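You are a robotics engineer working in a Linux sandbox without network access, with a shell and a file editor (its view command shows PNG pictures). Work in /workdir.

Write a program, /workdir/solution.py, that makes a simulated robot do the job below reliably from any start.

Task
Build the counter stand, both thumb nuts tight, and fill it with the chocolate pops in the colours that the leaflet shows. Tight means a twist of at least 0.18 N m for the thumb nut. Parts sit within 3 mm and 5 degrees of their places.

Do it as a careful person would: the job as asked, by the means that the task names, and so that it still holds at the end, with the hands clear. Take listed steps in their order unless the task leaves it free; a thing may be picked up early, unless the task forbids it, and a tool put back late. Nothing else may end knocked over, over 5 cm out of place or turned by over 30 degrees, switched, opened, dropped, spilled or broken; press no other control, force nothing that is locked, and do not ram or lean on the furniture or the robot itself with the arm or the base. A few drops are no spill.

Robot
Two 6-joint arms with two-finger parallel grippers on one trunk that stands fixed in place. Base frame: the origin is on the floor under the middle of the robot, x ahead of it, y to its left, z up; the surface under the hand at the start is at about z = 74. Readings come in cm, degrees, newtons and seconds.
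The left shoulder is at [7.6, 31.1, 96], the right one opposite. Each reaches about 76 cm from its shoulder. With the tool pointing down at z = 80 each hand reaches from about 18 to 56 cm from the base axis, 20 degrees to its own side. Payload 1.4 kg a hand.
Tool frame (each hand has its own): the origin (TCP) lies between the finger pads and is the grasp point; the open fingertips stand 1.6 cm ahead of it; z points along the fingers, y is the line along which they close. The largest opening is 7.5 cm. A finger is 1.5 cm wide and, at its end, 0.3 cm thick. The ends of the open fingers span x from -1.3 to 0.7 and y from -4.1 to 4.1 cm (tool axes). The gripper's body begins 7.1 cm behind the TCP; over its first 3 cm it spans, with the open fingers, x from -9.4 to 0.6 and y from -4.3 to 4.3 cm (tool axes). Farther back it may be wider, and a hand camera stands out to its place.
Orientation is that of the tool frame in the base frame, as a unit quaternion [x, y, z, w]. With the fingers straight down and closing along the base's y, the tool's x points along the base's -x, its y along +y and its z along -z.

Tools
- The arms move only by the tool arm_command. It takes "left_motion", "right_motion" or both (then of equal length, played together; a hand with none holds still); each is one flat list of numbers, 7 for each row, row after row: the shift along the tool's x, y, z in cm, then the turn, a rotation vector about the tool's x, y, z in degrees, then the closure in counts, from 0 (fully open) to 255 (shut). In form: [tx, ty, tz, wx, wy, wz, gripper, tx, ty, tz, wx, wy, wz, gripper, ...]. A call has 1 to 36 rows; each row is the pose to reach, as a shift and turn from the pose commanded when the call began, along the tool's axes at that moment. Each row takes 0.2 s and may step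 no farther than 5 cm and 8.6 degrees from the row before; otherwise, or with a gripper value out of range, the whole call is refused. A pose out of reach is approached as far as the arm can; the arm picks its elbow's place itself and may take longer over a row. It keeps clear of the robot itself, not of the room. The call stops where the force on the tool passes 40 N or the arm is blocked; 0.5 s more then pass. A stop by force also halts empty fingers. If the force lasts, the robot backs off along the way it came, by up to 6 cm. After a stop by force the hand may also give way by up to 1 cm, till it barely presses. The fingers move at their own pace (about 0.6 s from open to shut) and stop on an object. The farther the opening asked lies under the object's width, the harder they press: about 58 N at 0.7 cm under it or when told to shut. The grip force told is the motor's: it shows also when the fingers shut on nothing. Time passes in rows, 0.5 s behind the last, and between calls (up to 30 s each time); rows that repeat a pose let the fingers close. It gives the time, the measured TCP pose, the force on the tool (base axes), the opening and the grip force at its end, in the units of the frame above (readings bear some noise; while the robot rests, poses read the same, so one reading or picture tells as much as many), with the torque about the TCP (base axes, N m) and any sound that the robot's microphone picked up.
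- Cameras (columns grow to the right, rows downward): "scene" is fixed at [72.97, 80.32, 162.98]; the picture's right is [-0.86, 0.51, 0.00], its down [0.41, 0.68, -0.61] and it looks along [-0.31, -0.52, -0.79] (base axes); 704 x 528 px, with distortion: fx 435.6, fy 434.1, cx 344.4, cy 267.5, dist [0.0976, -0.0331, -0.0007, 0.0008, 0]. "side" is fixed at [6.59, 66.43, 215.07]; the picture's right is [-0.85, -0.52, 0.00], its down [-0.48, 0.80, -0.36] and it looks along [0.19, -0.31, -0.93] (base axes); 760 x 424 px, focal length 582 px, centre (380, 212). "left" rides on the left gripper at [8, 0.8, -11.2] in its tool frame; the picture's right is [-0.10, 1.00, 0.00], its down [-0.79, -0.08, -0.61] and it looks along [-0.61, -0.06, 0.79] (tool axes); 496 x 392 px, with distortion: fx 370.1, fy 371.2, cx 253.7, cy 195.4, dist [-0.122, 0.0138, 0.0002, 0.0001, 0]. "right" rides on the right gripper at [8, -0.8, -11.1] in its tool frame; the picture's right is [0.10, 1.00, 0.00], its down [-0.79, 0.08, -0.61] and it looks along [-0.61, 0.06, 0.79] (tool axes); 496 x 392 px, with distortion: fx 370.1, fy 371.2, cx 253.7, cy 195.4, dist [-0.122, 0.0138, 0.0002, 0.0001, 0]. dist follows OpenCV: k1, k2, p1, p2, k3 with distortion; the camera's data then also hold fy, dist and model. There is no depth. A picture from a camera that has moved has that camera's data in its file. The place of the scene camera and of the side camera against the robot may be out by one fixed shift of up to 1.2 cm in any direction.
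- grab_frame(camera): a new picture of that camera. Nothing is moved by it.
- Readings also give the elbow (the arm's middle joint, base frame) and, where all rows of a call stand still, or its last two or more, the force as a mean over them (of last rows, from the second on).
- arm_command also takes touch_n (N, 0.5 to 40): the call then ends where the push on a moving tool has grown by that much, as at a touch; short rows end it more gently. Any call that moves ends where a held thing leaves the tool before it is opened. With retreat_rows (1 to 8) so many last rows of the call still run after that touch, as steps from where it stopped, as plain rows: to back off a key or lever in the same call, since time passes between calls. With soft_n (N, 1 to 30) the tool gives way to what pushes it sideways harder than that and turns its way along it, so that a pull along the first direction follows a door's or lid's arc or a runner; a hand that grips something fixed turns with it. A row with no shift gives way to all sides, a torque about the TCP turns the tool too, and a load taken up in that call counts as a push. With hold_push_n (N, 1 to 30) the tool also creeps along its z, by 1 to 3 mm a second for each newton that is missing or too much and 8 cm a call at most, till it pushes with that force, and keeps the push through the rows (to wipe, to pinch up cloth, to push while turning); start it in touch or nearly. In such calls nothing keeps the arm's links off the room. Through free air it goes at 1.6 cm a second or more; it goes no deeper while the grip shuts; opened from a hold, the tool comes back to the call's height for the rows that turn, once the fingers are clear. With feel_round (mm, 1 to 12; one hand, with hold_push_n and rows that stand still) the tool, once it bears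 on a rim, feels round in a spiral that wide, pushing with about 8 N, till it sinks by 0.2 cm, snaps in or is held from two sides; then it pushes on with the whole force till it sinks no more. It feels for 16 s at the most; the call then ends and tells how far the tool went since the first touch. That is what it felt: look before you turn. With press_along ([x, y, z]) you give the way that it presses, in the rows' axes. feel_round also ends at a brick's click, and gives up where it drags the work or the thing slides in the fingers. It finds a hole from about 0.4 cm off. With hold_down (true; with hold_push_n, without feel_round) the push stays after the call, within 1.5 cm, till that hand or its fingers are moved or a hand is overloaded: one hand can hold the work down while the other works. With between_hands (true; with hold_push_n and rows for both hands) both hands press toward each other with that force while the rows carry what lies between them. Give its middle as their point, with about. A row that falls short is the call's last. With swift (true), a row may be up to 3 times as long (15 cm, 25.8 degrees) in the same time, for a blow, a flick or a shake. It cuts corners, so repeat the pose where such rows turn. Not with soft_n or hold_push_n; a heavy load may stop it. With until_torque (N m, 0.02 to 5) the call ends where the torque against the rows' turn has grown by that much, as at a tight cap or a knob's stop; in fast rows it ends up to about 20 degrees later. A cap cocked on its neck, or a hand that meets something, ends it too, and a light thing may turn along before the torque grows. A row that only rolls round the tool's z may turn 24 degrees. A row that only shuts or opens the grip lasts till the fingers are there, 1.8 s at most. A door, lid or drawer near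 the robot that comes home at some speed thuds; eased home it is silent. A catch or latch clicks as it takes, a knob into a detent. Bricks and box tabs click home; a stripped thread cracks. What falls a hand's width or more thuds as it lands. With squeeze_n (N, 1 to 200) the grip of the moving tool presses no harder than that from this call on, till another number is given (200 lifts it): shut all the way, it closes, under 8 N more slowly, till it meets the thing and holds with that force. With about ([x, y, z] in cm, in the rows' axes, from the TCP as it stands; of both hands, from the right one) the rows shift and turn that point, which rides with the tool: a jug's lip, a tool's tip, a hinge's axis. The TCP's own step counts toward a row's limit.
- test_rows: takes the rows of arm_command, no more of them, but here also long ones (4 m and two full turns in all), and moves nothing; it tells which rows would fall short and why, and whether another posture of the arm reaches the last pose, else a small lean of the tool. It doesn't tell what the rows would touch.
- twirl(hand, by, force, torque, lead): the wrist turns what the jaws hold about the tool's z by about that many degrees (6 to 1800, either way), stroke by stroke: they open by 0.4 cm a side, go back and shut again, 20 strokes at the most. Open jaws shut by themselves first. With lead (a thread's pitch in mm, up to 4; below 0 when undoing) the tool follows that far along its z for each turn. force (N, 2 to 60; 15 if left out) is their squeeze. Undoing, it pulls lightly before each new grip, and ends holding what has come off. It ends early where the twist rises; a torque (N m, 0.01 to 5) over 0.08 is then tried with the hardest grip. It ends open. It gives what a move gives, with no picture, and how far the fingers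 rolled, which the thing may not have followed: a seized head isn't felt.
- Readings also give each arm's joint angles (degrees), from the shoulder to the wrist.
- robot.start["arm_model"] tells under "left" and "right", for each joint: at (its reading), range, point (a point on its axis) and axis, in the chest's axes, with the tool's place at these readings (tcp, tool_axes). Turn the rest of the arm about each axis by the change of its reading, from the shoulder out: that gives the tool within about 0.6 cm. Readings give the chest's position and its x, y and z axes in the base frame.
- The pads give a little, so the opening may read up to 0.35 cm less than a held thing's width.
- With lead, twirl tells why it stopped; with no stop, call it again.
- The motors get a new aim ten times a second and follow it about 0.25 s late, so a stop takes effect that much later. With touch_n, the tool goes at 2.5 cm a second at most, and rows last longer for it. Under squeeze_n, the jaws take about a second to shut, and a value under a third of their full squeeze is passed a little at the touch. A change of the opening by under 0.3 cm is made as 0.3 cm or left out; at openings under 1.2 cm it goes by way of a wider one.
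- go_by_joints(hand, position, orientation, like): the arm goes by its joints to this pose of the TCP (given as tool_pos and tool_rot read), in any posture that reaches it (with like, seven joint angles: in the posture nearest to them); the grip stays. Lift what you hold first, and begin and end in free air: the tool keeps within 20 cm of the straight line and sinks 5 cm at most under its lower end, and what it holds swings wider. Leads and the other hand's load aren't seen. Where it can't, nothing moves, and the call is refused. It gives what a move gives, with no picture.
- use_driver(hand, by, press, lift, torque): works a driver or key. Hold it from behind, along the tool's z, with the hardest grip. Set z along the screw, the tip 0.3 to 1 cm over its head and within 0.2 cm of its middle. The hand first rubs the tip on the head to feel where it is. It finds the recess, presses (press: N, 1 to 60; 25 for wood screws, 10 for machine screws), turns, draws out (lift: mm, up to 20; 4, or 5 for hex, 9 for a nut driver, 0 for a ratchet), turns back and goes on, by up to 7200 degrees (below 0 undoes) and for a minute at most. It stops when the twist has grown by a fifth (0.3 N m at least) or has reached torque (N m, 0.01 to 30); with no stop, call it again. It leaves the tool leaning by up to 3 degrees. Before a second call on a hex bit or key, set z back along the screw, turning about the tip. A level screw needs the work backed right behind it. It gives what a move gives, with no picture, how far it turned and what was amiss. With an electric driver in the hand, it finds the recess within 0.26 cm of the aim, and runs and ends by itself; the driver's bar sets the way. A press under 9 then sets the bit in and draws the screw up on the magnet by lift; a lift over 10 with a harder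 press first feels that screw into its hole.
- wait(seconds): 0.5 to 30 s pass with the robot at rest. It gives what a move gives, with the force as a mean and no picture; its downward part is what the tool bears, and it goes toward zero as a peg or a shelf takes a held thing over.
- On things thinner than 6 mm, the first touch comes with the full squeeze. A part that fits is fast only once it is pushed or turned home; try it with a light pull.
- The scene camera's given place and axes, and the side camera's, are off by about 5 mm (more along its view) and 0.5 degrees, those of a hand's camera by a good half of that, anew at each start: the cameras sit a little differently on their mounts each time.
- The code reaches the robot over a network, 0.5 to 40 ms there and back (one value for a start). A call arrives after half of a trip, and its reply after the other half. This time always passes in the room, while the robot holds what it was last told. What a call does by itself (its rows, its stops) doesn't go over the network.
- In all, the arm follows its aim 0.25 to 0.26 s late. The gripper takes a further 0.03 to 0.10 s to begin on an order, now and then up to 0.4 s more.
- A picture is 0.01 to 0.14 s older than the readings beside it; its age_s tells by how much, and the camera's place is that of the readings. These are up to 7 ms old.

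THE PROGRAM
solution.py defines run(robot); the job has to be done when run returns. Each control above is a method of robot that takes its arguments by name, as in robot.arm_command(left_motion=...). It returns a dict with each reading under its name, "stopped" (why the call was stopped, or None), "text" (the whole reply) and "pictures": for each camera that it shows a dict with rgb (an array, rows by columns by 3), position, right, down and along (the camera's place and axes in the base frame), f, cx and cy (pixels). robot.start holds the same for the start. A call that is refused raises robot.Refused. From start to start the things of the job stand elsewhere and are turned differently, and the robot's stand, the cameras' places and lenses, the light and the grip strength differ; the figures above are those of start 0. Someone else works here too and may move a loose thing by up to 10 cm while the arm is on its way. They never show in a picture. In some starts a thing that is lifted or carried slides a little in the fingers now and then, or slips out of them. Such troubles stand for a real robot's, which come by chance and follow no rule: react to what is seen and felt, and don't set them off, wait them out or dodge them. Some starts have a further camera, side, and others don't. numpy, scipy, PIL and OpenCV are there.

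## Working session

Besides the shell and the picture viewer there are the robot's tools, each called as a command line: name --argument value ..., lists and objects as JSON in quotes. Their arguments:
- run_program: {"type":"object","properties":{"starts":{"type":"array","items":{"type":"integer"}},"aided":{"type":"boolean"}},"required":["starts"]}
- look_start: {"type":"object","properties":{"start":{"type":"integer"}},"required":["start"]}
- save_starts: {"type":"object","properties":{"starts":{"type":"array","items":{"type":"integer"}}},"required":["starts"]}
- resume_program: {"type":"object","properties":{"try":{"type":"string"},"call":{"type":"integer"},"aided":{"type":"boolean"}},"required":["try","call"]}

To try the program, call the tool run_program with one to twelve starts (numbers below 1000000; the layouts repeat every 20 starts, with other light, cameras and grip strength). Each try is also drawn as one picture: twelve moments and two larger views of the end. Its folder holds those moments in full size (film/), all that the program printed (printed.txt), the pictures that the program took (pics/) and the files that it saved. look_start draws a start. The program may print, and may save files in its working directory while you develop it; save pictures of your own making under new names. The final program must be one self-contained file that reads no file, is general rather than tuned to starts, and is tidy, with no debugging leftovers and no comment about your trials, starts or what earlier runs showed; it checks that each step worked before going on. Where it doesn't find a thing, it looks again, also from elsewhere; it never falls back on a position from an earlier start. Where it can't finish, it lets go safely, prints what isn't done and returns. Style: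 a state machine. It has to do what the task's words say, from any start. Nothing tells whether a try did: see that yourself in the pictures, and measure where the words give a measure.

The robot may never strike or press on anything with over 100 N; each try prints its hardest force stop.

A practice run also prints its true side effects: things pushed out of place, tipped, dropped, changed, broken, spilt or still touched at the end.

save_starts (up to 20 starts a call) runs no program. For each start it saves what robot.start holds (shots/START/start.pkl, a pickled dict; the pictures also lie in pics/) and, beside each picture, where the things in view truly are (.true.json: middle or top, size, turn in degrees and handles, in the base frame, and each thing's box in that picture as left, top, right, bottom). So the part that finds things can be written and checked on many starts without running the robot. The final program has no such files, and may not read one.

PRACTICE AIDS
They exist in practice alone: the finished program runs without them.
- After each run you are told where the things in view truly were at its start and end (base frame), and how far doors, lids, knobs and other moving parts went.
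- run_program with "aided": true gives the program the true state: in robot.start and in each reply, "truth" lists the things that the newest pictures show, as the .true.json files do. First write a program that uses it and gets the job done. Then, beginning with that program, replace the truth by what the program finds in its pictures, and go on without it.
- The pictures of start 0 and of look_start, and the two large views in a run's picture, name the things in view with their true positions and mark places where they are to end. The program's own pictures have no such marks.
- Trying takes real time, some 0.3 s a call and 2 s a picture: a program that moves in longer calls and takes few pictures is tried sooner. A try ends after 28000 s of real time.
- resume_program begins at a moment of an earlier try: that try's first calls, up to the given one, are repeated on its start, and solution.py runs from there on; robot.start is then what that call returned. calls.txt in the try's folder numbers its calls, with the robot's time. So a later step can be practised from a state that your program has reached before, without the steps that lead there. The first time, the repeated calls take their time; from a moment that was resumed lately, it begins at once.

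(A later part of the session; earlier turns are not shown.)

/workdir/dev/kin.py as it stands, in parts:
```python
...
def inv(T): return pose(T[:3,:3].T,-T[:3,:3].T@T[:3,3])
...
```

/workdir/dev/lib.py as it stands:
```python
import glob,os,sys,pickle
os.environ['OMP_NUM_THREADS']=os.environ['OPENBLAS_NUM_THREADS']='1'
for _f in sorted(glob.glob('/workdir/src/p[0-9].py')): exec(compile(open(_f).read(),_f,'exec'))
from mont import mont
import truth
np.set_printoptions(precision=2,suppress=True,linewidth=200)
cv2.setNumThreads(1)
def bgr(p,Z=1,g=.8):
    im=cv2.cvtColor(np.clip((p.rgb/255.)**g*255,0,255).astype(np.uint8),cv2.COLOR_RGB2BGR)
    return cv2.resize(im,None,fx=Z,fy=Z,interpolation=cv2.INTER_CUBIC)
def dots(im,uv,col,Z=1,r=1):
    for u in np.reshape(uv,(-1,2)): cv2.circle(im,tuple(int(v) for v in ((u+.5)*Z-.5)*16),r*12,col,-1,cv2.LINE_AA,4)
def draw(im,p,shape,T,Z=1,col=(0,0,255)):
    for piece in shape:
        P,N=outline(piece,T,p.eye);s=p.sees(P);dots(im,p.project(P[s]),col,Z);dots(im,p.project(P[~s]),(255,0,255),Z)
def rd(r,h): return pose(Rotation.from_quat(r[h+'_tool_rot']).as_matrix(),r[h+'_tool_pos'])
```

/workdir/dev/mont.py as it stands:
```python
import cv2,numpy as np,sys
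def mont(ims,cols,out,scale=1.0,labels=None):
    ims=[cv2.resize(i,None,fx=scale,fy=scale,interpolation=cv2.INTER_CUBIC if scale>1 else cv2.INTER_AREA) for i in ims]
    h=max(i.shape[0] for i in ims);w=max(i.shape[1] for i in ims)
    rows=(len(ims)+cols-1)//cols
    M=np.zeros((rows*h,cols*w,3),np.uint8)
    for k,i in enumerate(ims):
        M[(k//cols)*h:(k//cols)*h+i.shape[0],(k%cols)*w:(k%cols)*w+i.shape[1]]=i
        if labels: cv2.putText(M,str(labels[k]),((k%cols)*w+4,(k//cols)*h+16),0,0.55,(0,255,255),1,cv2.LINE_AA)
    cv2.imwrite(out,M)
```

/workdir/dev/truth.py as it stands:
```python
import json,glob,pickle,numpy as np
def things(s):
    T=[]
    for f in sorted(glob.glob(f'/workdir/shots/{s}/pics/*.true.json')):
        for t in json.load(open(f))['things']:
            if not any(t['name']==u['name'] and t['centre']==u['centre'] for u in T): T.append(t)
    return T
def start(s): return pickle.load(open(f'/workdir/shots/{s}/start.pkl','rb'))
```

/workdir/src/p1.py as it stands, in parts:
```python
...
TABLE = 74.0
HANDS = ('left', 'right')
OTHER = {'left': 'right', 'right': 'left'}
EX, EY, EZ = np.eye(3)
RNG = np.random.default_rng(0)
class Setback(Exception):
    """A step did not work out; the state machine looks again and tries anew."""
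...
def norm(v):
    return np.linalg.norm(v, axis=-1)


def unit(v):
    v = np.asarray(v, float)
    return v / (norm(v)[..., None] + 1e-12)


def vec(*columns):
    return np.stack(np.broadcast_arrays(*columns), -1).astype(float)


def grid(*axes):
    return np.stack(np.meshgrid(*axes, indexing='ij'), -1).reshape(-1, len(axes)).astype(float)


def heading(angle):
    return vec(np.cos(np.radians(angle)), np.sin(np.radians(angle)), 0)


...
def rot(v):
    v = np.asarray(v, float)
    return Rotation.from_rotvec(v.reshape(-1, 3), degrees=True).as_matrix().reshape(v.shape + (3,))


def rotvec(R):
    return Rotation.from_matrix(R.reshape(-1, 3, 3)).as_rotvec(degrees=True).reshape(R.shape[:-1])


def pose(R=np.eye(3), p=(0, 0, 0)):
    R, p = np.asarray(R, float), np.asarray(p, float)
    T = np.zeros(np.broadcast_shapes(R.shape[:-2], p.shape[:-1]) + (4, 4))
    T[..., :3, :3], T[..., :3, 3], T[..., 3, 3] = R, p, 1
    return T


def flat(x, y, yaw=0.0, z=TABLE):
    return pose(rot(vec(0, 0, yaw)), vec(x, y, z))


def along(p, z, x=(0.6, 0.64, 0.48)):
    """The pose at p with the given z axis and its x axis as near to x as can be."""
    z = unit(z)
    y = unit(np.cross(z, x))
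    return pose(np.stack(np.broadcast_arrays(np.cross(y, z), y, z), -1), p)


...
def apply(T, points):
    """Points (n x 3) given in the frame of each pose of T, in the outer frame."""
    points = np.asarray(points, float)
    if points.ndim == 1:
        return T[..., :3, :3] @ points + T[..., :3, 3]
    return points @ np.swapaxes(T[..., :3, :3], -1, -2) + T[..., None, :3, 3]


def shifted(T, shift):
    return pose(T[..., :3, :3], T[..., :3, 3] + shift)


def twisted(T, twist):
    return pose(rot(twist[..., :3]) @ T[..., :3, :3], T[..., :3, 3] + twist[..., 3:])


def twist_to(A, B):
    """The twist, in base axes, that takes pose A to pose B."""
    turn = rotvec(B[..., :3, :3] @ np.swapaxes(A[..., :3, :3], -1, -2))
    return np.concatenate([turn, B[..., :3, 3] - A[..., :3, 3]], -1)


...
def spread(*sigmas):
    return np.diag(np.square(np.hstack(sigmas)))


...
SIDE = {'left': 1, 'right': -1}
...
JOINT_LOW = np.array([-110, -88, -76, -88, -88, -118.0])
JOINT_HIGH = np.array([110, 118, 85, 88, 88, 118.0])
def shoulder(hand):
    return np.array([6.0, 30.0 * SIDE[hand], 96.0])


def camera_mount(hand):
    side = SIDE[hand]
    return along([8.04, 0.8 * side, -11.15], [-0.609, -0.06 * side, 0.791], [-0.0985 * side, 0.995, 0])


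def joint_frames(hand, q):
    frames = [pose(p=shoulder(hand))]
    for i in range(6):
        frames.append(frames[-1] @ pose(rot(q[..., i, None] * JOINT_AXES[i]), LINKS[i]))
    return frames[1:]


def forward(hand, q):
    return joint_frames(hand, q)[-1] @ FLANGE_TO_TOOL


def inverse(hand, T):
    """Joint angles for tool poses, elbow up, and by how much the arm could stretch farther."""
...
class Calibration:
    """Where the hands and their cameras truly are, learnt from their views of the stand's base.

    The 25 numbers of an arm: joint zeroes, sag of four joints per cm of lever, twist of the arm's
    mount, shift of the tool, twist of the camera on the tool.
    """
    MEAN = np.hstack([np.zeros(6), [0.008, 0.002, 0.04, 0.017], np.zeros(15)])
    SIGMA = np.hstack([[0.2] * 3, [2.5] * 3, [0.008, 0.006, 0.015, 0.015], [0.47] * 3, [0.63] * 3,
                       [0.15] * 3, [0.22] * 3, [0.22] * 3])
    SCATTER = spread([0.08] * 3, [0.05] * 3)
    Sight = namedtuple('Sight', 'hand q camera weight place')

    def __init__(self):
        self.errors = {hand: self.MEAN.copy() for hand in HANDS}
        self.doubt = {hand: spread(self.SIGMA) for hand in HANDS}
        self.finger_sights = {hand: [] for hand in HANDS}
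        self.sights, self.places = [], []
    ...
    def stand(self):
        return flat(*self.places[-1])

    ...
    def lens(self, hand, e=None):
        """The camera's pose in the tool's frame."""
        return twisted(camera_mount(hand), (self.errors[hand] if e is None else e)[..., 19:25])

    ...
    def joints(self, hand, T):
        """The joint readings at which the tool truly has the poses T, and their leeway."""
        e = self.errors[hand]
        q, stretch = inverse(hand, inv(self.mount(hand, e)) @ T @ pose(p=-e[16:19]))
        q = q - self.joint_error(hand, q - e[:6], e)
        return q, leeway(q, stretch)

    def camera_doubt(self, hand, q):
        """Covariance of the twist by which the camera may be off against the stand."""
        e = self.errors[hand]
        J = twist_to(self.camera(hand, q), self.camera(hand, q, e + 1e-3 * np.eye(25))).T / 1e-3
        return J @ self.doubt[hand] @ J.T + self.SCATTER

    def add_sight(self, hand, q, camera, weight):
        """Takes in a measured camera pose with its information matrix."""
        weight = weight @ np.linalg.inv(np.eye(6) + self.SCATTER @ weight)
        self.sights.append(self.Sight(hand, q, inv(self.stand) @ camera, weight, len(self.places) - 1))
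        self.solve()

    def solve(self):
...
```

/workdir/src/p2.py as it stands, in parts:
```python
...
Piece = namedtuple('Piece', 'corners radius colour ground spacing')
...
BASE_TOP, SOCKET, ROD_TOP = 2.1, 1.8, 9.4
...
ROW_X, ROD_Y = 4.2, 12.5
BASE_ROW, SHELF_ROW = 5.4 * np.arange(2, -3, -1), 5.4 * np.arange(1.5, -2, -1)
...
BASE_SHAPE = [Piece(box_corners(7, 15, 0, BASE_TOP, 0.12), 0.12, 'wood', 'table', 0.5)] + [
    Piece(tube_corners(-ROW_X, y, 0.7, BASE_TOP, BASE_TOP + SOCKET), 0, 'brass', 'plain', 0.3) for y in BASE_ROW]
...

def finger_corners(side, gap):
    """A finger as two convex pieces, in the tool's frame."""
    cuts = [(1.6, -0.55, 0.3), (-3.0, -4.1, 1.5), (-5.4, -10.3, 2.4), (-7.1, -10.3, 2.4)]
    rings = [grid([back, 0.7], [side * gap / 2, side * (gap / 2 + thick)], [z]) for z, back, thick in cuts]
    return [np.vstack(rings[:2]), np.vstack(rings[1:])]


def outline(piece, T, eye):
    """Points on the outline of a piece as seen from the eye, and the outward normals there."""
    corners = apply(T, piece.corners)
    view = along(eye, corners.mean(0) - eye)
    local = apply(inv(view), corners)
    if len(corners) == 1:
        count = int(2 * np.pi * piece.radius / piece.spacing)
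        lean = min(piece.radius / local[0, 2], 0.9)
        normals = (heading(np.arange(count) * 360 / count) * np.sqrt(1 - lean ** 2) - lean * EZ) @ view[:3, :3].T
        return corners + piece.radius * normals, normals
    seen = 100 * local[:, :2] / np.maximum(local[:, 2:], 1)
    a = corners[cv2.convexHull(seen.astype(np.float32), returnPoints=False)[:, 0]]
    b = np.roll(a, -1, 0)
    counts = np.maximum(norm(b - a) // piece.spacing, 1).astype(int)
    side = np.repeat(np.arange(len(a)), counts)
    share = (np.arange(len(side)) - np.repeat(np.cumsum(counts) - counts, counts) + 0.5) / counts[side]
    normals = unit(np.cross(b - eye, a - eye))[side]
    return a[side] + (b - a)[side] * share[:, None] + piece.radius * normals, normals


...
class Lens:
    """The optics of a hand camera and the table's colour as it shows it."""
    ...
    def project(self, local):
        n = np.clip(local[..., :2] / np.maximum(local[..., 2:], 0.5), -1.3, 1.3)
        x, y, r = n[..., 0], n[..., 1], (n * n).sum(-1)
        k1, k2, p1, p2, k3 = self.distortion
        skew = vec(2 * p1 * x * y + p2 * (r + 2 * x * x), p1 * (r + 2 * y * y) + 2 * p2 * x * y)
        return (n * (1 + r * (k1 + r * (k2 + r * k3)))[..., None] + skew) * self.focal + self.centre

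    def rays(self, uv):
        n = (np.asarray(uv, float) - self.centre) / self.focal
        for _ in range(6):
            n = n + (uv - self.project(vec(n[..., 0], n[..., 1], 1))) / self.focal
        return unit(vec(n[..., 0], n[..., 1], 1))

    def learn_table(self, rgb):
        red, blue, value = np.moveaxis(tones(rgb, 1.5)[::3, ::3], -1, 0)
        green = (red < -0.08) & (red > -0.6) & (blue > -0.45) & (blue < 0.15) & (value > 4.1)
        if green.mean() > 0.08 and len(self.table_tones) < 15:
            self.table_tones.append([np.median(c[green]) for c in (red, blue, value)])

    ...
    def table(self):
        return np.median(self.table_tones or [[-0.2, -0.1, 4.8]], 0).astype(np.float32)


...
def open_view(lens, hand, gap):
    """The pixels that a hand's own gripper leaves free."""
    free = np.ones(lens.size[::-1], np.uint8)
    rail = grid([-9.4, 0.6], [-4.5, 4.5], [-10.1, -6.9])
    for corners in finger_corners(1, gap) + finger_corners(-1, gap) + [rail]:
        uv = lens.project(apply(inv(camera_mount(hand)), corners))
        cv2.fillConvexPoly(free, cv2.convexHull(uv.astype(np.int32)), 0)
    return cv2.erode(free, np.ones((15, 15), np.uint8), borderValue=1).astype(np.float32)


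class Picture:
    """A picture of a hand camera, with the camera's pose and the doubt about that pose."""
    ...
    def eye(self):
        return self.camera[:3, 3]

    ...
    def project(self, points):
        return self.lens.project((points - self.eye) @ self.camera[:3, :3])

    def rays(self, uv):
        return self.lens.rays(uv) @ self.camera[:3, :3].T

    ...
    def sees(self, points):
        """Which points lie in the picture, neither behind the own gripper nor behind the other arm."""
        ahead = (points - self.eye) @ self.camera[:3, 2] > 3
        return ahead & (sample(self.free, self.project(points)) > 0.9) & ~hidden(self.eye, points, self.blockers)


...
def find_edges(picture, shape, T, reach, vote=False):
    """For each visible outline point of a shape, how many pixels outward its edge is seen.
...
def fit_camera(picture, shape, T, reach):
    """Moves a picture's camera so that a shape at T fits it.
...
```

View /workdir/v/a.png

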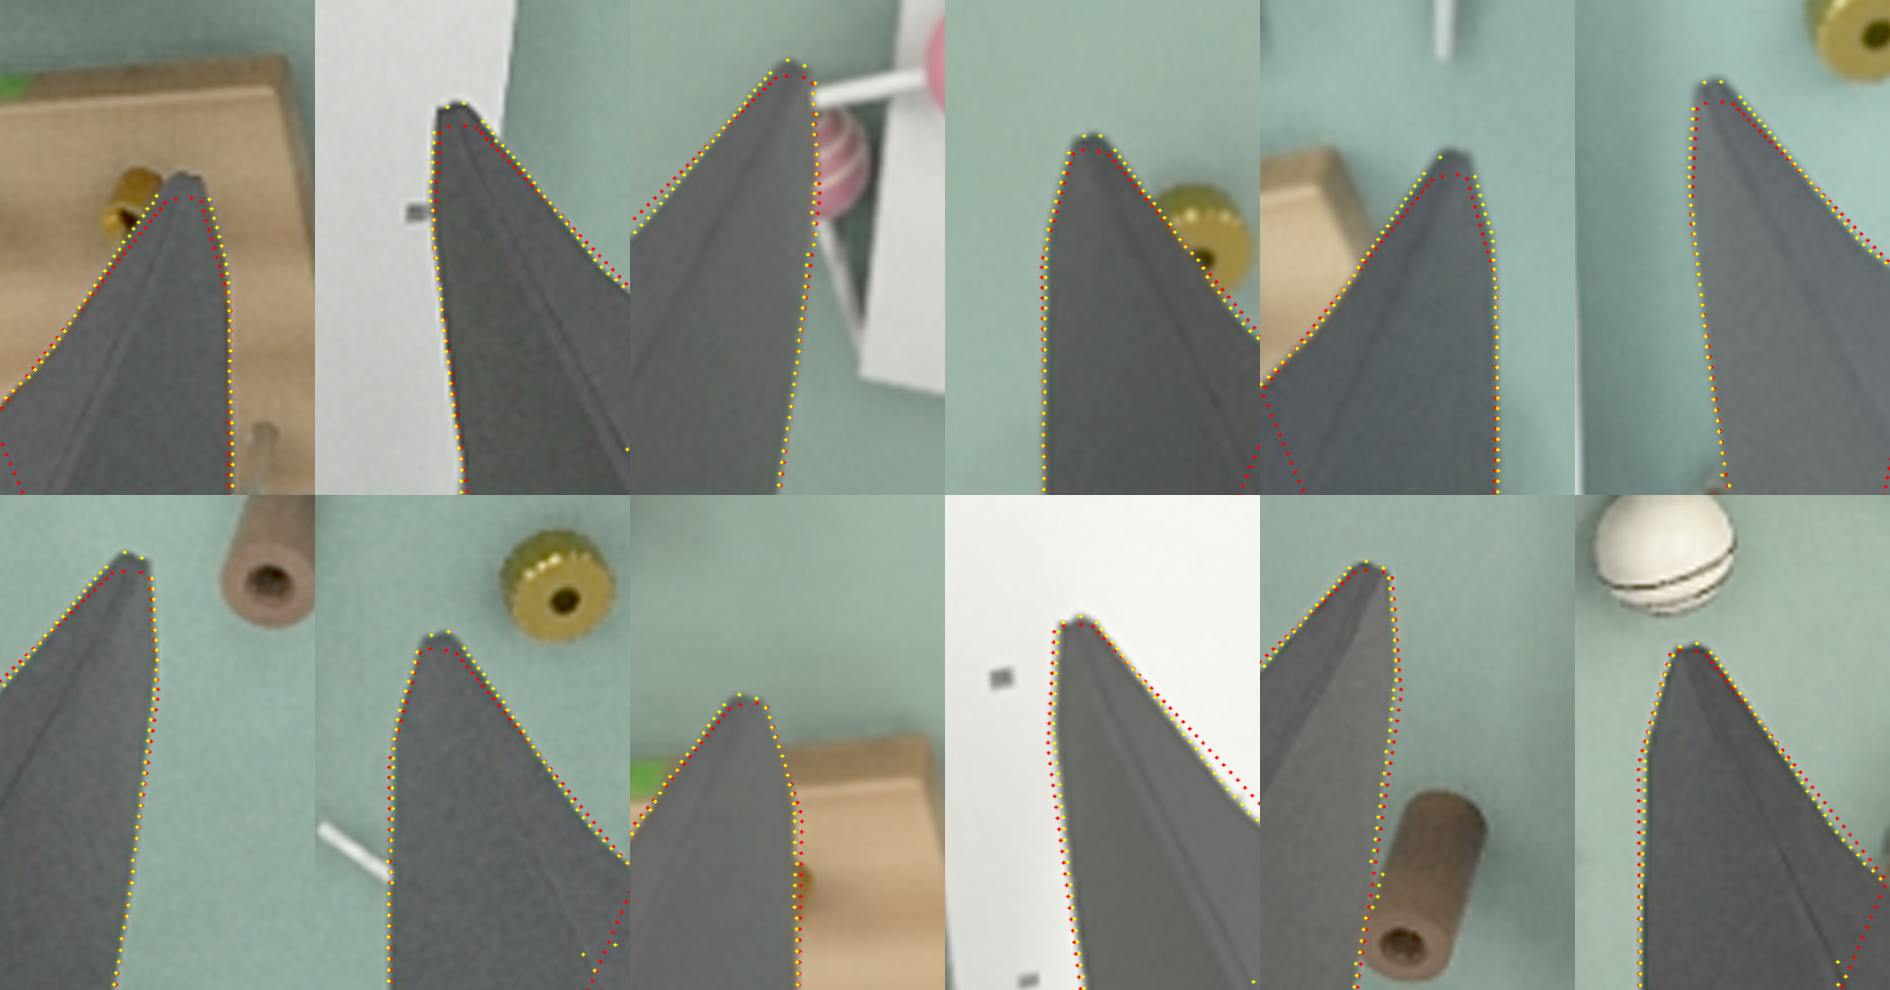

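```bash
cd /workdir/dev; cat > t3.py <<'E'
from lib import *
def shape(g,gap=7.5):
    f1,b1,t1,f0,b0,t0,o=g;gap+=o
    return [Piece(np.vstack([grid([b1,f1],[s*gap/2,s*(gap/2+t1)],[1.6]),grid([b0,f0],[s*gap/2,s*(gap/2+t0)],[-1.4])]),0,'dark',None,.1) for s in(1,-1)]
g=np.array([.7,-.55,.3,.7,-2.6,.9,0]);g0=g.copy();P=[]
for s in range(20):
    r=truth.start(s)
    for h in HANDS:
        l=Lens(r['pictures'][h]);l.learn_table(r['pictures'][h]['rgb'])
        p=Picture(r['pictures'][h]['rgb'],l,h,None,7.5,camera_mount(h),spread([.22]*6));p.free=np.ones_like(p.free);P.append(p)
def dist(p,g,C,uv,pc):
    p.camera=C;out=np.zeros(len(uv))
    for i,piece in enumerate(shape(g)):
        V=p.lens.rays(uv[pc==i])@C[:3,:3].T;_,N=outline(piece,np.eye(4),p.eye);out[pc==i]=(V@N.T).max(1)*370
    return out
for it in range(5):
    A=np.eye(7)/.15**2;b=A@(g0-g);D=[]
    for p in P:
        p.camera=C0=camera_mount(p.hand);p.doubt=spread([.22]*6);_,H,ag=fit_camera(p,shape(g),np.eye(4),16);C=p.camera;D.append(np.r_[twist_to(C0,C),ag.mean()])
        e=find_edges(p,shape(g),np.eye(4),5);uv=p.project(e.points);n=unit(p.project(e.points+.02*e.normals)-uv);m=e.found&(e.points[:,2]>-1.3);uv=(uv+n*e.offset[:,None])[m];pc=e.piece[m]
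        r=dist(p,g,C,uv,pc);J=np.stack([(dist(p,g+d*.003,C,uv,pc)-r)/.003 for d in np.eye(7)]+[(dist(p,g,twisted(C,d*.003),uv,pc)-r)/.003 for d in np.eye(6)]+[r*0+1],1)
        w=1/(1+(r/1.5)**2)/.6**2;H=J.T@(J*w[:,None]);G=-J.T@(w*r);H[7:13,7:13]+=np.eye(6)/.2**2;G[7:13]-=twist_to(C0,C)/.2**2;H[13,13]+=1/.4**2
        K=H[:7,7:]@np.linalg.inv(H[7:,7:]);A+=H[:7,:7]-K@H[7:,:7];b+=G[:7]-K@G[7:]
    g=g+np.linalg.solve(A,b);D=np.array(D);print(g,D[::2].mean(0),D[1::2].mean(0),D.std(0),np.median(abs(r)))
E
python t3.py
```

```text
[ 0.64 -0.6   0.28  0.76 -2.85  0.73  0.12] [-0.   -0.4   0.01  0.1  -0.    0.3   0.67] [ 0.02 -0.38 -0.08  0.06  0.1   0.24  0.66] [0.09 0.11 0.11 0.24 0.15 0.29 0.02] 0.31573179972456034
[ 0.65 -0.59  0.28  0.77 -2.85  0.72  0.12] [-0.07 -0.08 -0.09  0.04 -0.03  0.11  0.67] [ 0.08 -0.05  0.    0.01  0.13  0.04  0.66] [0.13 0.09 0.12 0.24 0.16 0.3  0.02] 0.4445804697591608
[ 0.66 -0.57  0.28  0.78 -2.83  0.72  0.12] [-0.09  0.03 -0.08  0.02 -0.03  0.09  0.67] [ 0.09  0.07  0.02 -0.01  0.13  0.02  0.67] [0.13 0.1  0.12 0.24 0.16 0.3  0.01] 0.3224985538749828
[ 0.65 -0.58  0.28  0.77 -2.85  0.71  0.12] [-0.09  0.03 -0.08  0.04 -0.03  0.08  0.67] [0.09 0.07 0.01 0.   0.13 0.02 0.66] [0.14 0.1  0.11 0.24 0.16 0.3  0.02] 0.30878953496976413
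[ 0.68 -0.55  0.28  0.8  -2.82  0.72  0.12] [-0.09  0.03 -0.09  0.02 -0.03  0.08  0.67] [ 0.09  0.07  0.01 -0.02  0.13  0.03  0.66] [0.14 0.1  0.11 0.24 0.16 0.3  0.02] 0.5178893659424284
```

```bash
cd /workdir/src; python - <<'E'
s=open('p1.py').read()
s=s.replace("[0.15] * 3, [0.22] * 3, [0.22] * 3])","[0.08] * 3, [0.22] * 3, [0.26] * 3])")
open('p1.py','w').write(s)
s=open('p2.py').read()
a=s.index("def finger_corners");b=s.index("def outline")
s=s[:a]+'''def finger_corners(side, gap):
    """A finger as three convex pieces, from its tip backward, in the tool's frame."""
    cuts = [(1.6, -0.57, 0.67, 0.28), (-1.4, -2.84, 0.78, 0.72), (-3.0, -4.1, 0.7, 1.3),
            (-5.4, -10.3, 0.7, 2.4), (-7.1, -10.3, 0.7, 2.4)]
    rings = [grid([back, front], [side * gap / 2, side * (gap / 2 + thick)], [z]) for z, back, front, thick in cuts]
    return [np.vstack(rings[:2]), np.vstack(rings[1:3]), np.vstack(rings[2:])]


FINGERTIP_SHAPE = [Piece(finger_corners(side, 7.62)[0], 0, 'dark', None, 0.15) for side in (1, -1)]


'''+s[b:]
s=s.replace("[-10.1, -6.9])","[-10.1, -6.6])")
open('p2.py','w').write(s)
E
cat > p4.py <<'E'

# ---------------------------------------------------------------------------- room and clearance

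# A box or, if round, a cylinder about z, with half sizes and grown by a radius.
Solid = namedtuple('Solid', 'pose half radius round')
FAR = 3.0


def block(T, half_x, half_y, low, high):
    return Solid(T @ pose(p=[0, 0, (low + high) / 2]), np.array([half_x, half_y, (high - low) / 2]), 0, False)


def post(T, x, y, radius, low, high):
    return Solid(T @ pose(p=[x, y, (low + high) / 2]), np.array([radius, radius, (high - low) / 2]), 0, True)


def globe(centre, radius):
    return Solid(pose(p=centre), np.zeros(3), radius, False)


def clearance(spheres, solids, floor=TABLE):
    """The least distance, up to FAR, of each set of spheres (..., n, 4) from the solids and the table."""
    rows = spheres.reshape(-1, 4)
    least = np.minimum(rows[:, 2] - rows[:, 3] - floor, FAR)
    low, high = rows[:, :3].T - rows[:, 3] - FAR, rows[:, :3].T + rows[:, 3] + FAR
    lowest, highest = low.min(1, initial=np.inf), high.max(1, initial=-np.inf)
    for solid in solids:
        centre, extent = solid.pose[:3, 3], np.abs(solid.pose[:3, :3]) @ solid.half + solid.radius
        if (centre + extent < lowest).any() or (centre - extent > highest).any():
            continue
        near = np.flatnonzero(low[2] < centre[2] + extent[2])
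        for axis in (1, 0):
            near = near[(low[axis, near] < centre[axis] + extent[axis]) & (high[axis, near] > centre[axis] - extent[axis])]
        local = np.abs((rows[near, :3] - centre) @ solid.pose[:3, :3])
        out = vec(norm(local[:, :2]), local[:, 2]) - solid.half[1:] if solid.round else local - solid.half
        distance = norm(np.maximum(out, 0)) + np.minimum(out.max(1), 0) - solid.radius - rows[near, 3]
        least[near] = np.minimum(least[near], distance)
    return least.reshape(spheres.shape[:-1]).min(-1)


def in_sight(eyes, points, solids, spare=0.2):
    """Which eyes (n x 3) have a free line to which points (m x 3)."""
    steps = np.array([0.8, 1.3, 1.9, 2.6, 3.4, 4.3, 5.3, 6.4, 7.6, 9, 10.5, 12, 14, 16, 18, 20, 23, 26])
    lines = eyes[:, None] - points
    probes = points[:, None] + unit(lines)[:, :, None] * np.minimum(steps, norm(lines)[..., None])[..., None]
    return clearance(np.concatenate([probes, np.full(probes.shape[:-1] + (1,), spare)], -1), solids, 0) > 0


def place_spheres(T, spheres):
    centres = apply(T, spheres[:, :3])
    return np.concatenate([centres, np.broadcast_to(spheres[:, 3:], centres.shape[:-1] + (1,))], -1)


def finger_spheres(gap):
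    rows = [(1.44, 0.16, -0.5, 0.52, 3), (0.8, 0.21, -0.95, 0.5, 3), (0, 0.27, -1.5, 0.45, 4),
            (-1, 0.35, -2.2, 0.4, 4), (-2.2, 0.52, -2.9, 0.2, 4), (-3.6, 0.8, -4.6, -0.1, 4), (-5.9, 1.2, -9.2, -0.4, 6)]
    return np.vstack([vec(np.linspace(back, front, count), side * (gap / 2 + radius), z, radius)
                      for z, radius, back, front, count in rows for side in (1, -1)])


PALM_SPHERES = np.vstack([
    grid(np.linspace(-8.3, -0.5, 4), np.linspace(-3.3, 3.3, 4), [-8.2], [1.4]),
    vec(-4.4, 0, [-11, -14, -17], 3.2), [[-8, 0, -10, 2.2]], vec([0.5, 2.2, 3.9, 5.6], 0, -12, 0.9)])
ROBOT_BODY = [block(flat(-2, 0), 18, 46, 6, 16), post(flat(-8, 0), 0, 0, 5, 0, 75), block(flat(-2, 0), 14, 14, 55, 80)]


def hand_spheres(hand, gap):
    camera = np.append(apply(camera_mount(hand), [0, 0, -1]), 1.8)
    return np.vstack([finger_spheres(gap), PALM_SPHERES, camera])


def link_spheres(hand, q):
    """Spheres over the upper arm (the first four), the forearm and the wrist."""
    frames = joint_frames(hand, q)
    return np.concatenate([
        place_spheres(frames[1], vec(0, 0, [0, 8, 16, 24], 4.8)),
        place_spheres(frames[2], vec([3, 9, 15, 20, 24.5], 0, 6, 4.2)),
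        place_spheres(frames[3], vec([4, 7.4, 7.4], 0, [3, 4.5, 0], [3.5, 3.8, 3.5]))], -2)


# ------------------------------------------------------------------------------ driving the arms

OPEN = 7.5
PARKED = {hand: np.array([55.0 * SIDE[hand], -25, 15, 65, 0, 0]) for hand in HANDS}


def closure(gap):
    """The gripper count that leaves this opening."""
    return int(np.clip(round(253 - gap / 0.0301), 0, 255)) if 0 < gap < OPEN else 255 * (gap <= 0)


def straight(A, B, step=0.5):
    """Poses on the straight way from A to B, both included."""
    twist = twist_to(A, B)
    count = int(max(norm(twist[3:]), norm(twist[:3]) / 3) / step) + 2
    return twisted(A, np.linspace(0, 1, count)[:, None] * twist)


def joint_line(stops, step=2.5):
    parts = [np.linspace(a, b, int(np.abs(b - a).max() / step) + 2)[1:] for a, b in zip(stops, stops[1:])]
    return np.vstack([stops[0]] + parts)


def effort(a, b):
    """About how many seconds it takes from one posture to another."""
    return norm((b - a) * [1.3, 1.2, 1.2, 0.8, 1, 1]) / 45


class Rig:
    """The two arms and their cameras, spoken to in true poses."""

    def __init__(self, robot):
        self.robot, self.reply, self.calibration = robot, robot.start, Calibration()
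        self.aim = {hand: self.read_pose(hand) for hand in HANDS}
        self.grip = {hand: closure(self.gap(hand) + 0.1) for hand in HANDS}
        self.load = {hand: np.zeros((0, 4)) for hand in HANDS}
        self.lenses = {}

    def read_pose(self, hand):
        return pose(Rotation.from_quat(self.reply[hand + '_tool_rot']).as_matrix(), self.reply[hand + '_tool_pos'])

    def q(self, hand):
        return inverse(hand, self.read_pose(hand))[0]

    def tool(self, hand):
        return self.calibration.tool(hand, self.q(hand))

    def gap(self, hand):
        return self.reply[hand + '_finger_gap']

    def spheres(self, hand, q=None, gap=None, load=None):
        """Spheres over an arm and what it holds; by default as it stands now."""
        q = self.q(hand) if q is None else q
        own = [hand_spheres(hand, self.gap(hand) if gap is None else gap), self.load[hand] if load is None else load]
        return np.concatenate([link_spheres(hand, q), place_spheres(self.calibration.tool(hand, q), np.vstack(own))], -2)

    def arm_solids(self, hand, spare=1.5):
        """An arm as an obstacle to the other one."""
        coarse = np.vstack([vec([0, -1.5, -2, -7, -2, -7], [0, 0, 3, 3, -3, -3], [0, -3, -7, -7, -7, -7], 3.5),
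                            [[-4.4, 0, -13, 4], [8.5, 0, -12, 2], [3.5, 0, -12, 2]], self.load[hand]])
        spheres = np.vstack([link_spheres(hand, self.q(hand)), place_spheres(self.tool(hand), coarse)])
        return [globe(s[:3], s[3] + spare) for s in spheres]

    def room(self, hand, q, solids, gap=None, load=None):
        """The clearance of postures from the solids, the robot's body and the own upper arm."""
        spheres = self.spheres(hand, q, gap, load)
        own = norm(spheres[..., :3, None, :3] - spheres[..., None, 12:, :3]) - 5.5 - spheres[..., None, 12:, 3]
        return np.minimum(clearance(spheres[..., 2:, :], solids + ROBOT_BODY), own.min((-1, -2)))

    def send(self, hand, poses, **options):
        """Plays poses, as the arm reads them, one in each row. Tells whether all were played."""
        for first in range(0, len(poses), 36):
            batch = poses[first:first + 36]
            steps = inv(self.aim[hand]) @ batch
            rows = np.column_stack([steps[:, :3, 3], rotvec(steps[:, :3, :3]), np.full(len(batch), self.grip[hand])])
            self.reply = self.robot.arm_command(**{hand + '_motion': rows.ravel().tolist()}, **options)
            self.aim[hand] = batch[-1]
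            if self.reply['stopped']:
                self.aim[hand] = self.read_pose(hand)
                return False
        return True

    def follow(self, hand, path, pace=1.0, **options):
        """Moves through a dense path of postures at a share of the top speed, easing in and out."""
        poses = np.concatenate([self.aim[hand][None], forward(hand, path)])
        twists = twist_to(poses[:-1], poses[1:])
        spans = np.maximum(norm(twists[:, 3:]) / 4.6, norm(twists[:, :3]) / 8) + 1e-9
        marks = np.append(0, np.cumsum(spans))
        rows = max(int(np.ceil(marks[-1] / pace + 1.2)), 2)
        speed = np.minimum(1, 0.45 * np.minimum(np.arange(rows) + 1, rows - np.arange(rows)))
        if speed.sum() * pace < marks[-1]:
            speed = np.insert(speed, rows // 2, 1)
        wanted = np.cumsum(speed) / speed.sum() * marks[-1]
        at = np.minimum(np.searchsorted(marks, wanted) - 1, len(spans) - 1)
        return self.send(hand, twisted(poses[at], twists[at] * ((wanted - marks[at]) / spans[at])[:, None]), **options)

    def resync(self, hand):
        """In free air, takes the arm's aim to be where the arm is."""
        self.aim[hand] = self.read_pose(hand)

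    def aimed(self, hand):
        """The true pose that the arm is aiming at."""
        return self.calibration.tool(hand, inverse(hand, self.aim[hand])[0])

    def trace(self, hand, poses, pace=0.4, **options):
        return self.follow(hand, self.calibration.joints(hand, poses)[0], pace, **options)

    def slide(self, hand, T, pace=0.4, **options):
        """Moves the aim in a straight line to the true pose T."""
        return self.trace(hand, straight(self.aimed(hand), T)[1:], pace, **options)

    def settle(self, hand, T, points, tolerance, tries=8):
        """In free air, nudges the arm until the given points of the tool lie as they do at T."""
        for attempt in range(tries + 1):
            now = self.tool(hand)
            miss = norm((apply(now, points) - apply(T, points)) * [1, 1, 0.4]).max()
            if miss < tolerance or attempt == tries:
                return miss
            self.resync(hand)
            self.slide(hand, twisted(now, twist_to(now, T) * (1 if attempt == 0 else 0.7)), 0.3)

    def set_gap(self, hand, gap, squeeze=200):
        self.grip[hand] = closure(gap)
        self.send(hand, self.aim[hand][None], squeeze_n=squeeze)
        return self.gap(hand)

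    def route(self, hand, goal, solids):
        """A dense free path of postures from the present one to the goal, or None."""
        start = self.q(hand)
        ends = self.room(hand, np.array([start, goal]), solids)

        def raised(q):
            T = self.calibration.tool(hand, q)
            inward = unit((shoulder(hand) - T[:3, 3]) * [1, 1, 0])
            shifts = np.array([up * EZ + back * inward for up in (4, 9, 16) for back in (0, 4, 10)])
            options, margin = self.calibration.joints(hand, shifted(T, shifts))
            return [[]] + [[option] for option in options[margin > 0]]

        middles = RNG.uniform([-25, -35, -35, 0, -30, -30], [25, 25, 35, 85, 30, 30], (12, 6))
        middles[:, [0, 5]] += (start + goal)[[0, 5]] / 2
        middles = [[]] + [[q] for q in np.clip(middles, JOINT_LOW + 3, JOINT_HIGH - 3)]
        routes = [[start] + a + m + b + [goal] for a in raised(start) for m in middles for b in raised(goal)]
        routes.sort(key=lambda stops: sum(effort(a, b) + 0.2 for a, b in zip(stops, stops[1:])))
        tips, free = self.calibration.tool(hand, np.array([start, goal]))[:, :3, 3], {}

        def is_free(a, b):
            key = a.tobytes() + b.tobytes()
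            if key not in free:
                path = joint_line([a, b], 1.8)
                away = norm(self.calibration.tool(hand, path)[:, None, :3, 3] - tips)
                needed = np.minimum((ends - 0.15 + 0.2 * away).min(1), 1.8)
                free[key] = (self.room(hand, path, solids) >= needed).all()
            return free[key]

        for stops in routes:
            if all(is_free(a, b) for a, b in zip(stops, stops[1:])):
                return joint_line(stops)
        return None

    def travel(self, hand, goal, solids, pace=1.0):
        """Goes to a posture through free air; the other arm makes way if it has to."""
        other = OTHER[hand]
        blocked = clearance(self.spheres(hand, goal), self.arm_solids(other), 0) < 0.5
        path = None if blocked else self.route(hand, goal, solids + self.arm_solids(other))
        if path is None and not len(self.load[other]) and effort(self.q(other), PARKED[other]) > 0.2:
            self.go_along(other, self.route(other, PARKED[other], solids + self.arm_solids(hand)))
            path = self.route(hand, goal, solids + self.arm_solids(other))
        self.go_along(hand, path, pace)

    def go_along(self, hand, path, pace=1.0):
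        if path is None:
            raise Setback('no free way for the %s arm' % hand)
        self.resync(hand)
        if not self.follow(hand, path[1:], pace):
            raise Setback('the %s arm was stopped: %s' % (hand, self.reply['stopped']))

    def picture(self, hand):
        data = self.robot.grab_frame(camera=hand)['pictures'][hand]
        lens = self.lenses.setdefault(hand, Lens(data))
        lens.learn_table(data['rgb'])
        q, model = self.q(hand), self.calibration
        picture = Picture(data['rgb'], lens, hand, q, self.gap(hand), model.camera(hand, q), model.camera_doubt(hand, q))
        picture.blockers = self.spheres(OTHER[hand], load=np.zeros((0, 4)))
        return picture

    def viewpoints(self, hand, target, near, far, lowest=25, count=3000):
        """Random postures in which the camera has the target in the free top of its picture."""
        rise = np.arcsin(RNG.uniform(np.sin(np.radians(lowest)), 1, count))
        back = heading(RNG.uniform(0, 360, count)) * np.cos(rise)[:, None] + EZ * np.sin(rise)[:, None]
        cameras = along(target + back * RNG.uniform(near, far, (count, 1)), -back, RNG.normal(size=(count, 3)))
        cameras = cameras @ pose(rot(vec(RNG.uniform(-17, -11, count), RNG.uniform(-10, 10, count), 0)))
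        q, margin = self.calibration.joints(hand, cameras @ inv(self.calibration.lens(hand)))
        return q[margin > 4], cameras[margin > 4]

E
cat > /workdir/dev/dbg.py <<'E'

# ---- development harness
import pickle,time,traceback
np.set_printoptions(precision=2,suppress=True,linewidth=220)
cv2.setNumThreads(1)
class Recorder:
    def __init__(s,robot):
        s._r=robot;s.start=robot.start;s.Refused=robot.Refused;s.log=[('start',{},robot.start)];s.n=0;s.truth={};s.clock=robot.start.get('clock',0);s.take(robot.start)
    def take(s,r):
        s.clock=r.get('clock',s.clock)
        if r.get('truth'): s.last_truth=r['truth']
    def __getattr__(s,name):
        f=getattr(s._r,name)
        def call(**k):
            r=f(**k);s.n+=1;s.take(r);d=dict(r)
            if d.get('pictures'): d['pictures']={c:{**p,'rgb':cv2.imencode('.png',p['rgb'])[1]} for c,p in d['pictures'].items()}
            s.log.append((name,k,d))
            if r.get('stopped'): say('STOP',r['stopped'])
            if any(w in r.get('text','').lower() for w in('sound','hear','thud','click','crack')): say('TEXT',[l for l in r['text'].splitlines() if any(w in l.lower() for w in('sound','hear','thud','click','crack'))])
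            return r
        return call
REC=None
def say(*a):
    with open('dbg.txt','a') as f: print('[%d %.0fs]'%(REC.n,REC.clock),*[('%.2f'%x if isinstance(x,float) else x) for x in a],file=f)
def overlay(p,items,name,centre=None,Z=2):
    im=cv2.cvtColor(np.clip((p.rgb/255.)**.8*255,0,255).astype(np.uint8),cv2.COLOR_RGB2BGR);im=cv2.resize(im,None,fx=Z,fy=Z,interpolation=cv2.INTER_CUBIC)
    for shape,T,col in items:
        for piece in shape:
            P,N=outline(piece,T,p.eye)
            for u in p.project(P[p.sees(P)])[::2]: cv2.circle(im,tuple(int(v) for v in((u+.5)*Z-.5)*16),12,col,-1,cv2.LINE_AA,4)
    cv2.imwrite('d%04d_%s.jpg'%(REC.n,name),im,[1,88])
def harness(robot,body):
    global REC
    REC=Recorder(robot);t=time.process_time()
    try: body(REC)
    except Exception: say(traceback.format_exc());print(traceback.format_exc()[-700:])
    finally:
        say('END cpu',time.process_time()-t);pickle.dump(REC.log,open('log.pkl','wb'))
E
cat > /workdir/dev/x4.py <<'E'
def stand_solids(S):
    return [block(S,7,15,0,BASE_TOP)]+[post(S,-ROW_X,y,.7,0,3.9) for y in BASE_ROW]+[post(S,ROW_X,y,.4,0,ROD_TOP) for y in(-ROD_Y,ROD_Y)]
def look(g,h):
    p=g.picture(h);c=g.calibration;sd=np.sqrt(np.diag(p.doubt));reach=min(45,3+2.5*(norm(sd[:3])*6.5+norm(sd[3:])*13));C0,D0=p.camera,p.doubt
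    C,H,ag=fit_camera(p,BASE_SHAPE,c.stand,reach);say('look',h,ag.sum(),len(ag),twist_to(C0,p.camera))
    if ag.sum()>50 and ag.mean()>.45:
        S=c.stand;c.add_sight(h,p.q,C,H);p.camera=c.stand@inv(S)@p.camera
    else: p.camera,p.doubt=C0,D0
    return p
def calibrate(g,n=6):
    t=[t for t in REC.last_truth if t['name']=='stand base'][0];c=g.calibration;c.places.append(np.array([*t['centre'][:2],t['yaw']+90.]))
    W=[block(flat(50,20),60,90,0,12),block(flat(t['centre'][0]+38,20),20,90,0,30)]
    for h in HANDS:
        p=g.picture(h);p.camera,p.doubt,p.free,p.blockers=camera_mount(h),spread([.22]*3,[.26]*3),np.ones_like(p.free),np.zeros((0,4))
        C,H,ag=fit_camera(p,FINGERTIP_SHAPE,np.eye(4),16);say('fingers',ag.mean(),twist_to(camera_mount(h),p.camera))
        c.finger_sights[h].append((twist_to(camera_mount(h),C),H@np.linalg.inv(np.eye(6)+spread([.1]*3,[.05]*3)@H)))
        g.set_gap(h,1.0);done=[]
        for k in range(n):
            q,C=g.viewpoints(h,apply(c.stand,[0,0,2]),26,40,45,1500);ok=g.room(h,q,W)>1;q=q[ok]
            s=-effort(g.q(h),q)*12+(np.min([norm((q-d)*[0,1,1,1,1,.6]) for d in done],0) if done else 0)
            best=q[np.argmax(s)];done.append(best);g.travel(h,best,W);p=look(g,h)
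            if k==0: overlay(p,[(BASE_SHAPE,c.stand,(0,0,255))],'cal');cv2.imwrite('free%s.png'%h,p.rgb[...,::-1]*(.5+.5*p.free[...,None]))
        g.travel(h,PARKED[h],W)
    say(c.places,c.errors)
E
cat > /workdir/dev/x5.py <<'E'
def body(robot):
    try: say('read',len(open('/workdir/dev/x5.py').read()))
    except Exception as e: say('no read',e)
    g=Rig(robot);calibrate(g);h='left';S=g.calibration.stand;W=stand_solids(S);D=[]
    pickle.dump((REC.n,g.calibration.errors,g.calibration.places),open('cal.pkl','wb'))
    pt=np.array([[0,0,6.]])
    for mode,(gain,rows) in enumerate([(1,1),(.5,1),(.7,3),(1,4)]):
        for k in range(5):
            T=along([40+RNG.uniform(-5,8),20+RNG.uniform(-8,8),92],[RNG.uniform(0,.7),RNG.uniform(-.3,.3),-1],[-1,RNG.uniform(-1,1),0])
            g.travel(h,g.calibration.joints(h,T)[0],W);o=[];qs=[g.calibration.joints(h,T)[0]]
            for i in range(7):
                now=g.tool(h);o.append(norm((apply(now,pt)-apply(T,pt))[0,:2])*10);qs.append(g.q(h))
                A=g.aimed(h);B=twisted(A,twist_to(now,T)*gain)
                g.send(h,forward(h,g.calibration.joints(h,twisted(A,twist_to(A,B)*np.minimum(1,(np.arange(rows)[:,None]+1.)/max(rows-1,1))))[0]))
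            d=[]
            for i in range(4):
                g.slide(h,shifted(g.aimed(h),-.4*EZ),.3);d.append((apply(g.tool(h),pt)-apply(T,pt))[0]*10)
            say(mode,np.round(o,1),'desc',np.round(d,1).tolist());D.append(qs)
    pickle.dump(D,open('servo.pkl','wb'))
def run(robot): harness(robot,body)
E
cat > /workdir/dev/build.sh <<'E'
#!/bin/bash
cd /workdir; cat src/p[0-9].py > solution.py
for f in "$@"; do cat dev/$f.py >> solution.py; done
python -m py_compile solution.py && wc -l solution.py
E
chmod +x /workdir/dev/build.sh; /workdir/dev/build.sh dbg x4 x5
cat > /workdir/dev/fake.py <<'E'
from lib import *
class Fake:
    Refused=RuntimeError
    def __init__(s,k):
        s.start=truth.start(k);s.start['truth']=truth.things(k);s.r=dict(s.start);s.T={h:rd(s.r,h) for h in HANDS}
    def arm_command(s,**k):
        for h in HANDS:
            if h+'_motion' in k:
                R=np.array(k[h+'_motion']).reshape(-1,7);P=np.concatenate([np.eye(4)[None],pose(rot(R[:,3:6]),R[:,:3])]);d=twist_to(P[:-1],P[1:])
                assert len(R)<=36 and norm(d[:,:3]).max()<8.6 and norm(d[:,3:]).max()<5,d
                s.T[h]=s.T[h]@P[-1];s.r=dict(s.r);s.r[h+'_tool_pos']=s.T[h][:3,3];s.r[h+'_tool_rot']=Rotation.from_matrix(s.T[h][:3,:3]).as_quat();s.r[h+'_finger_gap']=max(0,min(7.5,7.62-.0301*R[-1,6]));s.r['clock']+=.5+.2*len(R)
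        s.r['stopped']=None;s.r['pictures']={};return s.r
    def grab_frame(s,camera): return {'pictures':{camera:s.start['pictures'][camera]}}
if __name__=='__main__':
    os.makedirs('/tmp/f',exist_ok=True);os.chdir('/tmp/f');os.system('rm -f /tmp/f/*');import solution_ as S;S.run(Fake(int(sys.argv[1])))
E
cd /workdir/dev; ln -sf ../solution.py solution_.py; time python fake.py 0; cut -c1-150 /tmp/f/dbg.txt | tail -8
```

```text
936 solution.py
[198 205s] 2 [0. 0. 0. 0. 0. 0. 0.] desc [[-0.0, 0.0, -4.0], [-0.1, 0.0, -8.0], [-0.1, 0.0, -12.0], [-0.1, 0.0, -16.0]]
[210 219s] 2 [0. 0. 0. 0. 0. 0. 0.] desc [[-0.1, -0.0, -4.0], [-0.1, -0.0, -8.0], [-0.1, -0.0, -12.1], [-0.1, -0.0, -16.1]]
[222 233s] 3 [0. 0. 0. 0. 0. 0. 0.] desc [[-0.0, 0.0, -4.0], [-0.1, 0.0, -8.0], [-0.1, 0.0, -12.1], [-0.1, 0.0, -16.1]]
[234 247s] 3 [0. 0. 0. 0. 0. 0. 0.] desc [[-0.0, -0.0, -4.0], [-0.1, -0.0, -8.0], [-0.1, -0.0, -12.0], [-0.1, -0.0, -16.0]]
[246 261s] 3 [0. 0. 0. 0. 0. 0. 0.] desc [[-0.0, 0.0, -4.0], [-0.1, 0.0, -8.0], [-0.1, 0.0, -12.0], [-0.1, 0.0, -16.0]]
[258 275s] 3 [0. 0. 0. 0. 0. 0. 0.] desc [[-0.1, 0.0, -4.0], [-0.1, 0.0, -8.0], [-0.1, 0.0, -12.1], [-0.1, 0.0, -16.1]]
[270 291s] 3 [0. 0. 0. 0. 0. 0. 0.] desc [[-0.0, 0.0, -4.0], [-0.1, 0.0, -8.0], [-0.1, 0.0, -12.0], [-0.1, 0.0, -16.0]]
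[270 291s] END cpu 4.04[ WARN:0@0.382] global loadsave.cpp:1063 imwrite_ Unsupported depth image for selected encoder is fallbacked to CV_8U.

real	0m4.412s
user	0m4.217s
sys	0m0.127s
```

run_program --starts '[0]' --aided true

```text
start 0: the program ran to its end; ended at 298 s after 270 calls; force stops 0; side effects: none; picture: runs/006_start0/film.png
truly, at the start (base frame, cm): stand base middle [44.3, 21.6, 78.7], turned -89.0 degrees; stand shelf middle [31.0, 20.0, 76.6], turned -90.0 degrees; wooden pillar middle [40.0, 44.7, 76.5], turned -98.0 degrees; wooden pillar middle [49.5, 1.6, 76.5], turned 83.0 degrees; milk chocolate pop middle [26.1, 38.2, 74.9], turned 176.0 degrees; white chocolate pop middle [57.2, 2.5, 74.9], turned -149.0 degrees; ruby chocolate pop middle [27.7, -1.5, 74.9], turned 34.0 degrees; milk chocolate pop middle [44.9, 68.0, 74.9], turned 52.0 degrees; white chocolate pop middle [32.0, 63.6, 74.9], turned 128.0 degrees; ruby chocolate pop middle [41.8, -21.9, 77.2], turned 38.0 degrees; milk chocolate pop middle [26.6, 47.0, 74.9], turned -122.0 degrees; white chocolate pop middle [54.8, 48.4, 74.9], turned 152.0 degrees; ruby chocolate pop middle [48.0, -23.7, 74.9], turned -79.0 degrees; thumb nut middle [63.6, 51.2, 74.8], turned -52.0 degrees; thumb nut middle [44.0, 0.0, 74.8], turned 163.0 degrees; drying block middle [38.7, -16.8, 75.3], turned -95.0 degrees
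truly, at the end (base frame, cm): stand base middle [44.3, 21.6, 78.7], turned -89.0 degrees; stand shelf middle [31.0, 20.0, 76.6], turned -90.0 degrees; wooden pillar middle [40.0, 44.7, 76.5], turned -98.0 degrees; wooden pillar middle [49.5, 1.6, 76.5], turned 83.0 degrees; milk chocolate pop middle [26.1, 38.2, 74.9], turned 176.0 degrees; white chocolate pop middle [57.2, 2.5, 74.9], turned -149.0 degrees; ruby chocolate pop middle [27.7, -1.5, 74.9], turned 34.0 degrees; milk chocolate pop middle [44.9, 68.0, 74.9], turned 52.0 degrees; white chocolate pop middle [32.0, 63.6, 74.9], turned 128.0 degrees; ruby chocolate pop middle [41.8, -21.9, 77.2], turned 38.0 degrees; milk chocolate pop middle [26.6, 47.0, 74.9], turned -122.0 degrees; white chocolate pop middle [54.8, 48.4, 74.9], turned 152.0 degrees; ruby chocolate pop middle [48.0, -23.7, 74.9], turned -79.0 degrees; thumb nut middle [63.6, 51.2, 74.8], turned -52.0 degrees; thumb nut middle [44.0, 0.0, 74.8], turned 163.0 degrees; shelf rest middle [31.0, 20.0, 74.6], turned -90.0 degrees
[ WARN:0@4.843] global loadsave.cpp:1063 imwrite_ Unsupported depth image for selected encoder is fallbacked to CV_8U.
```

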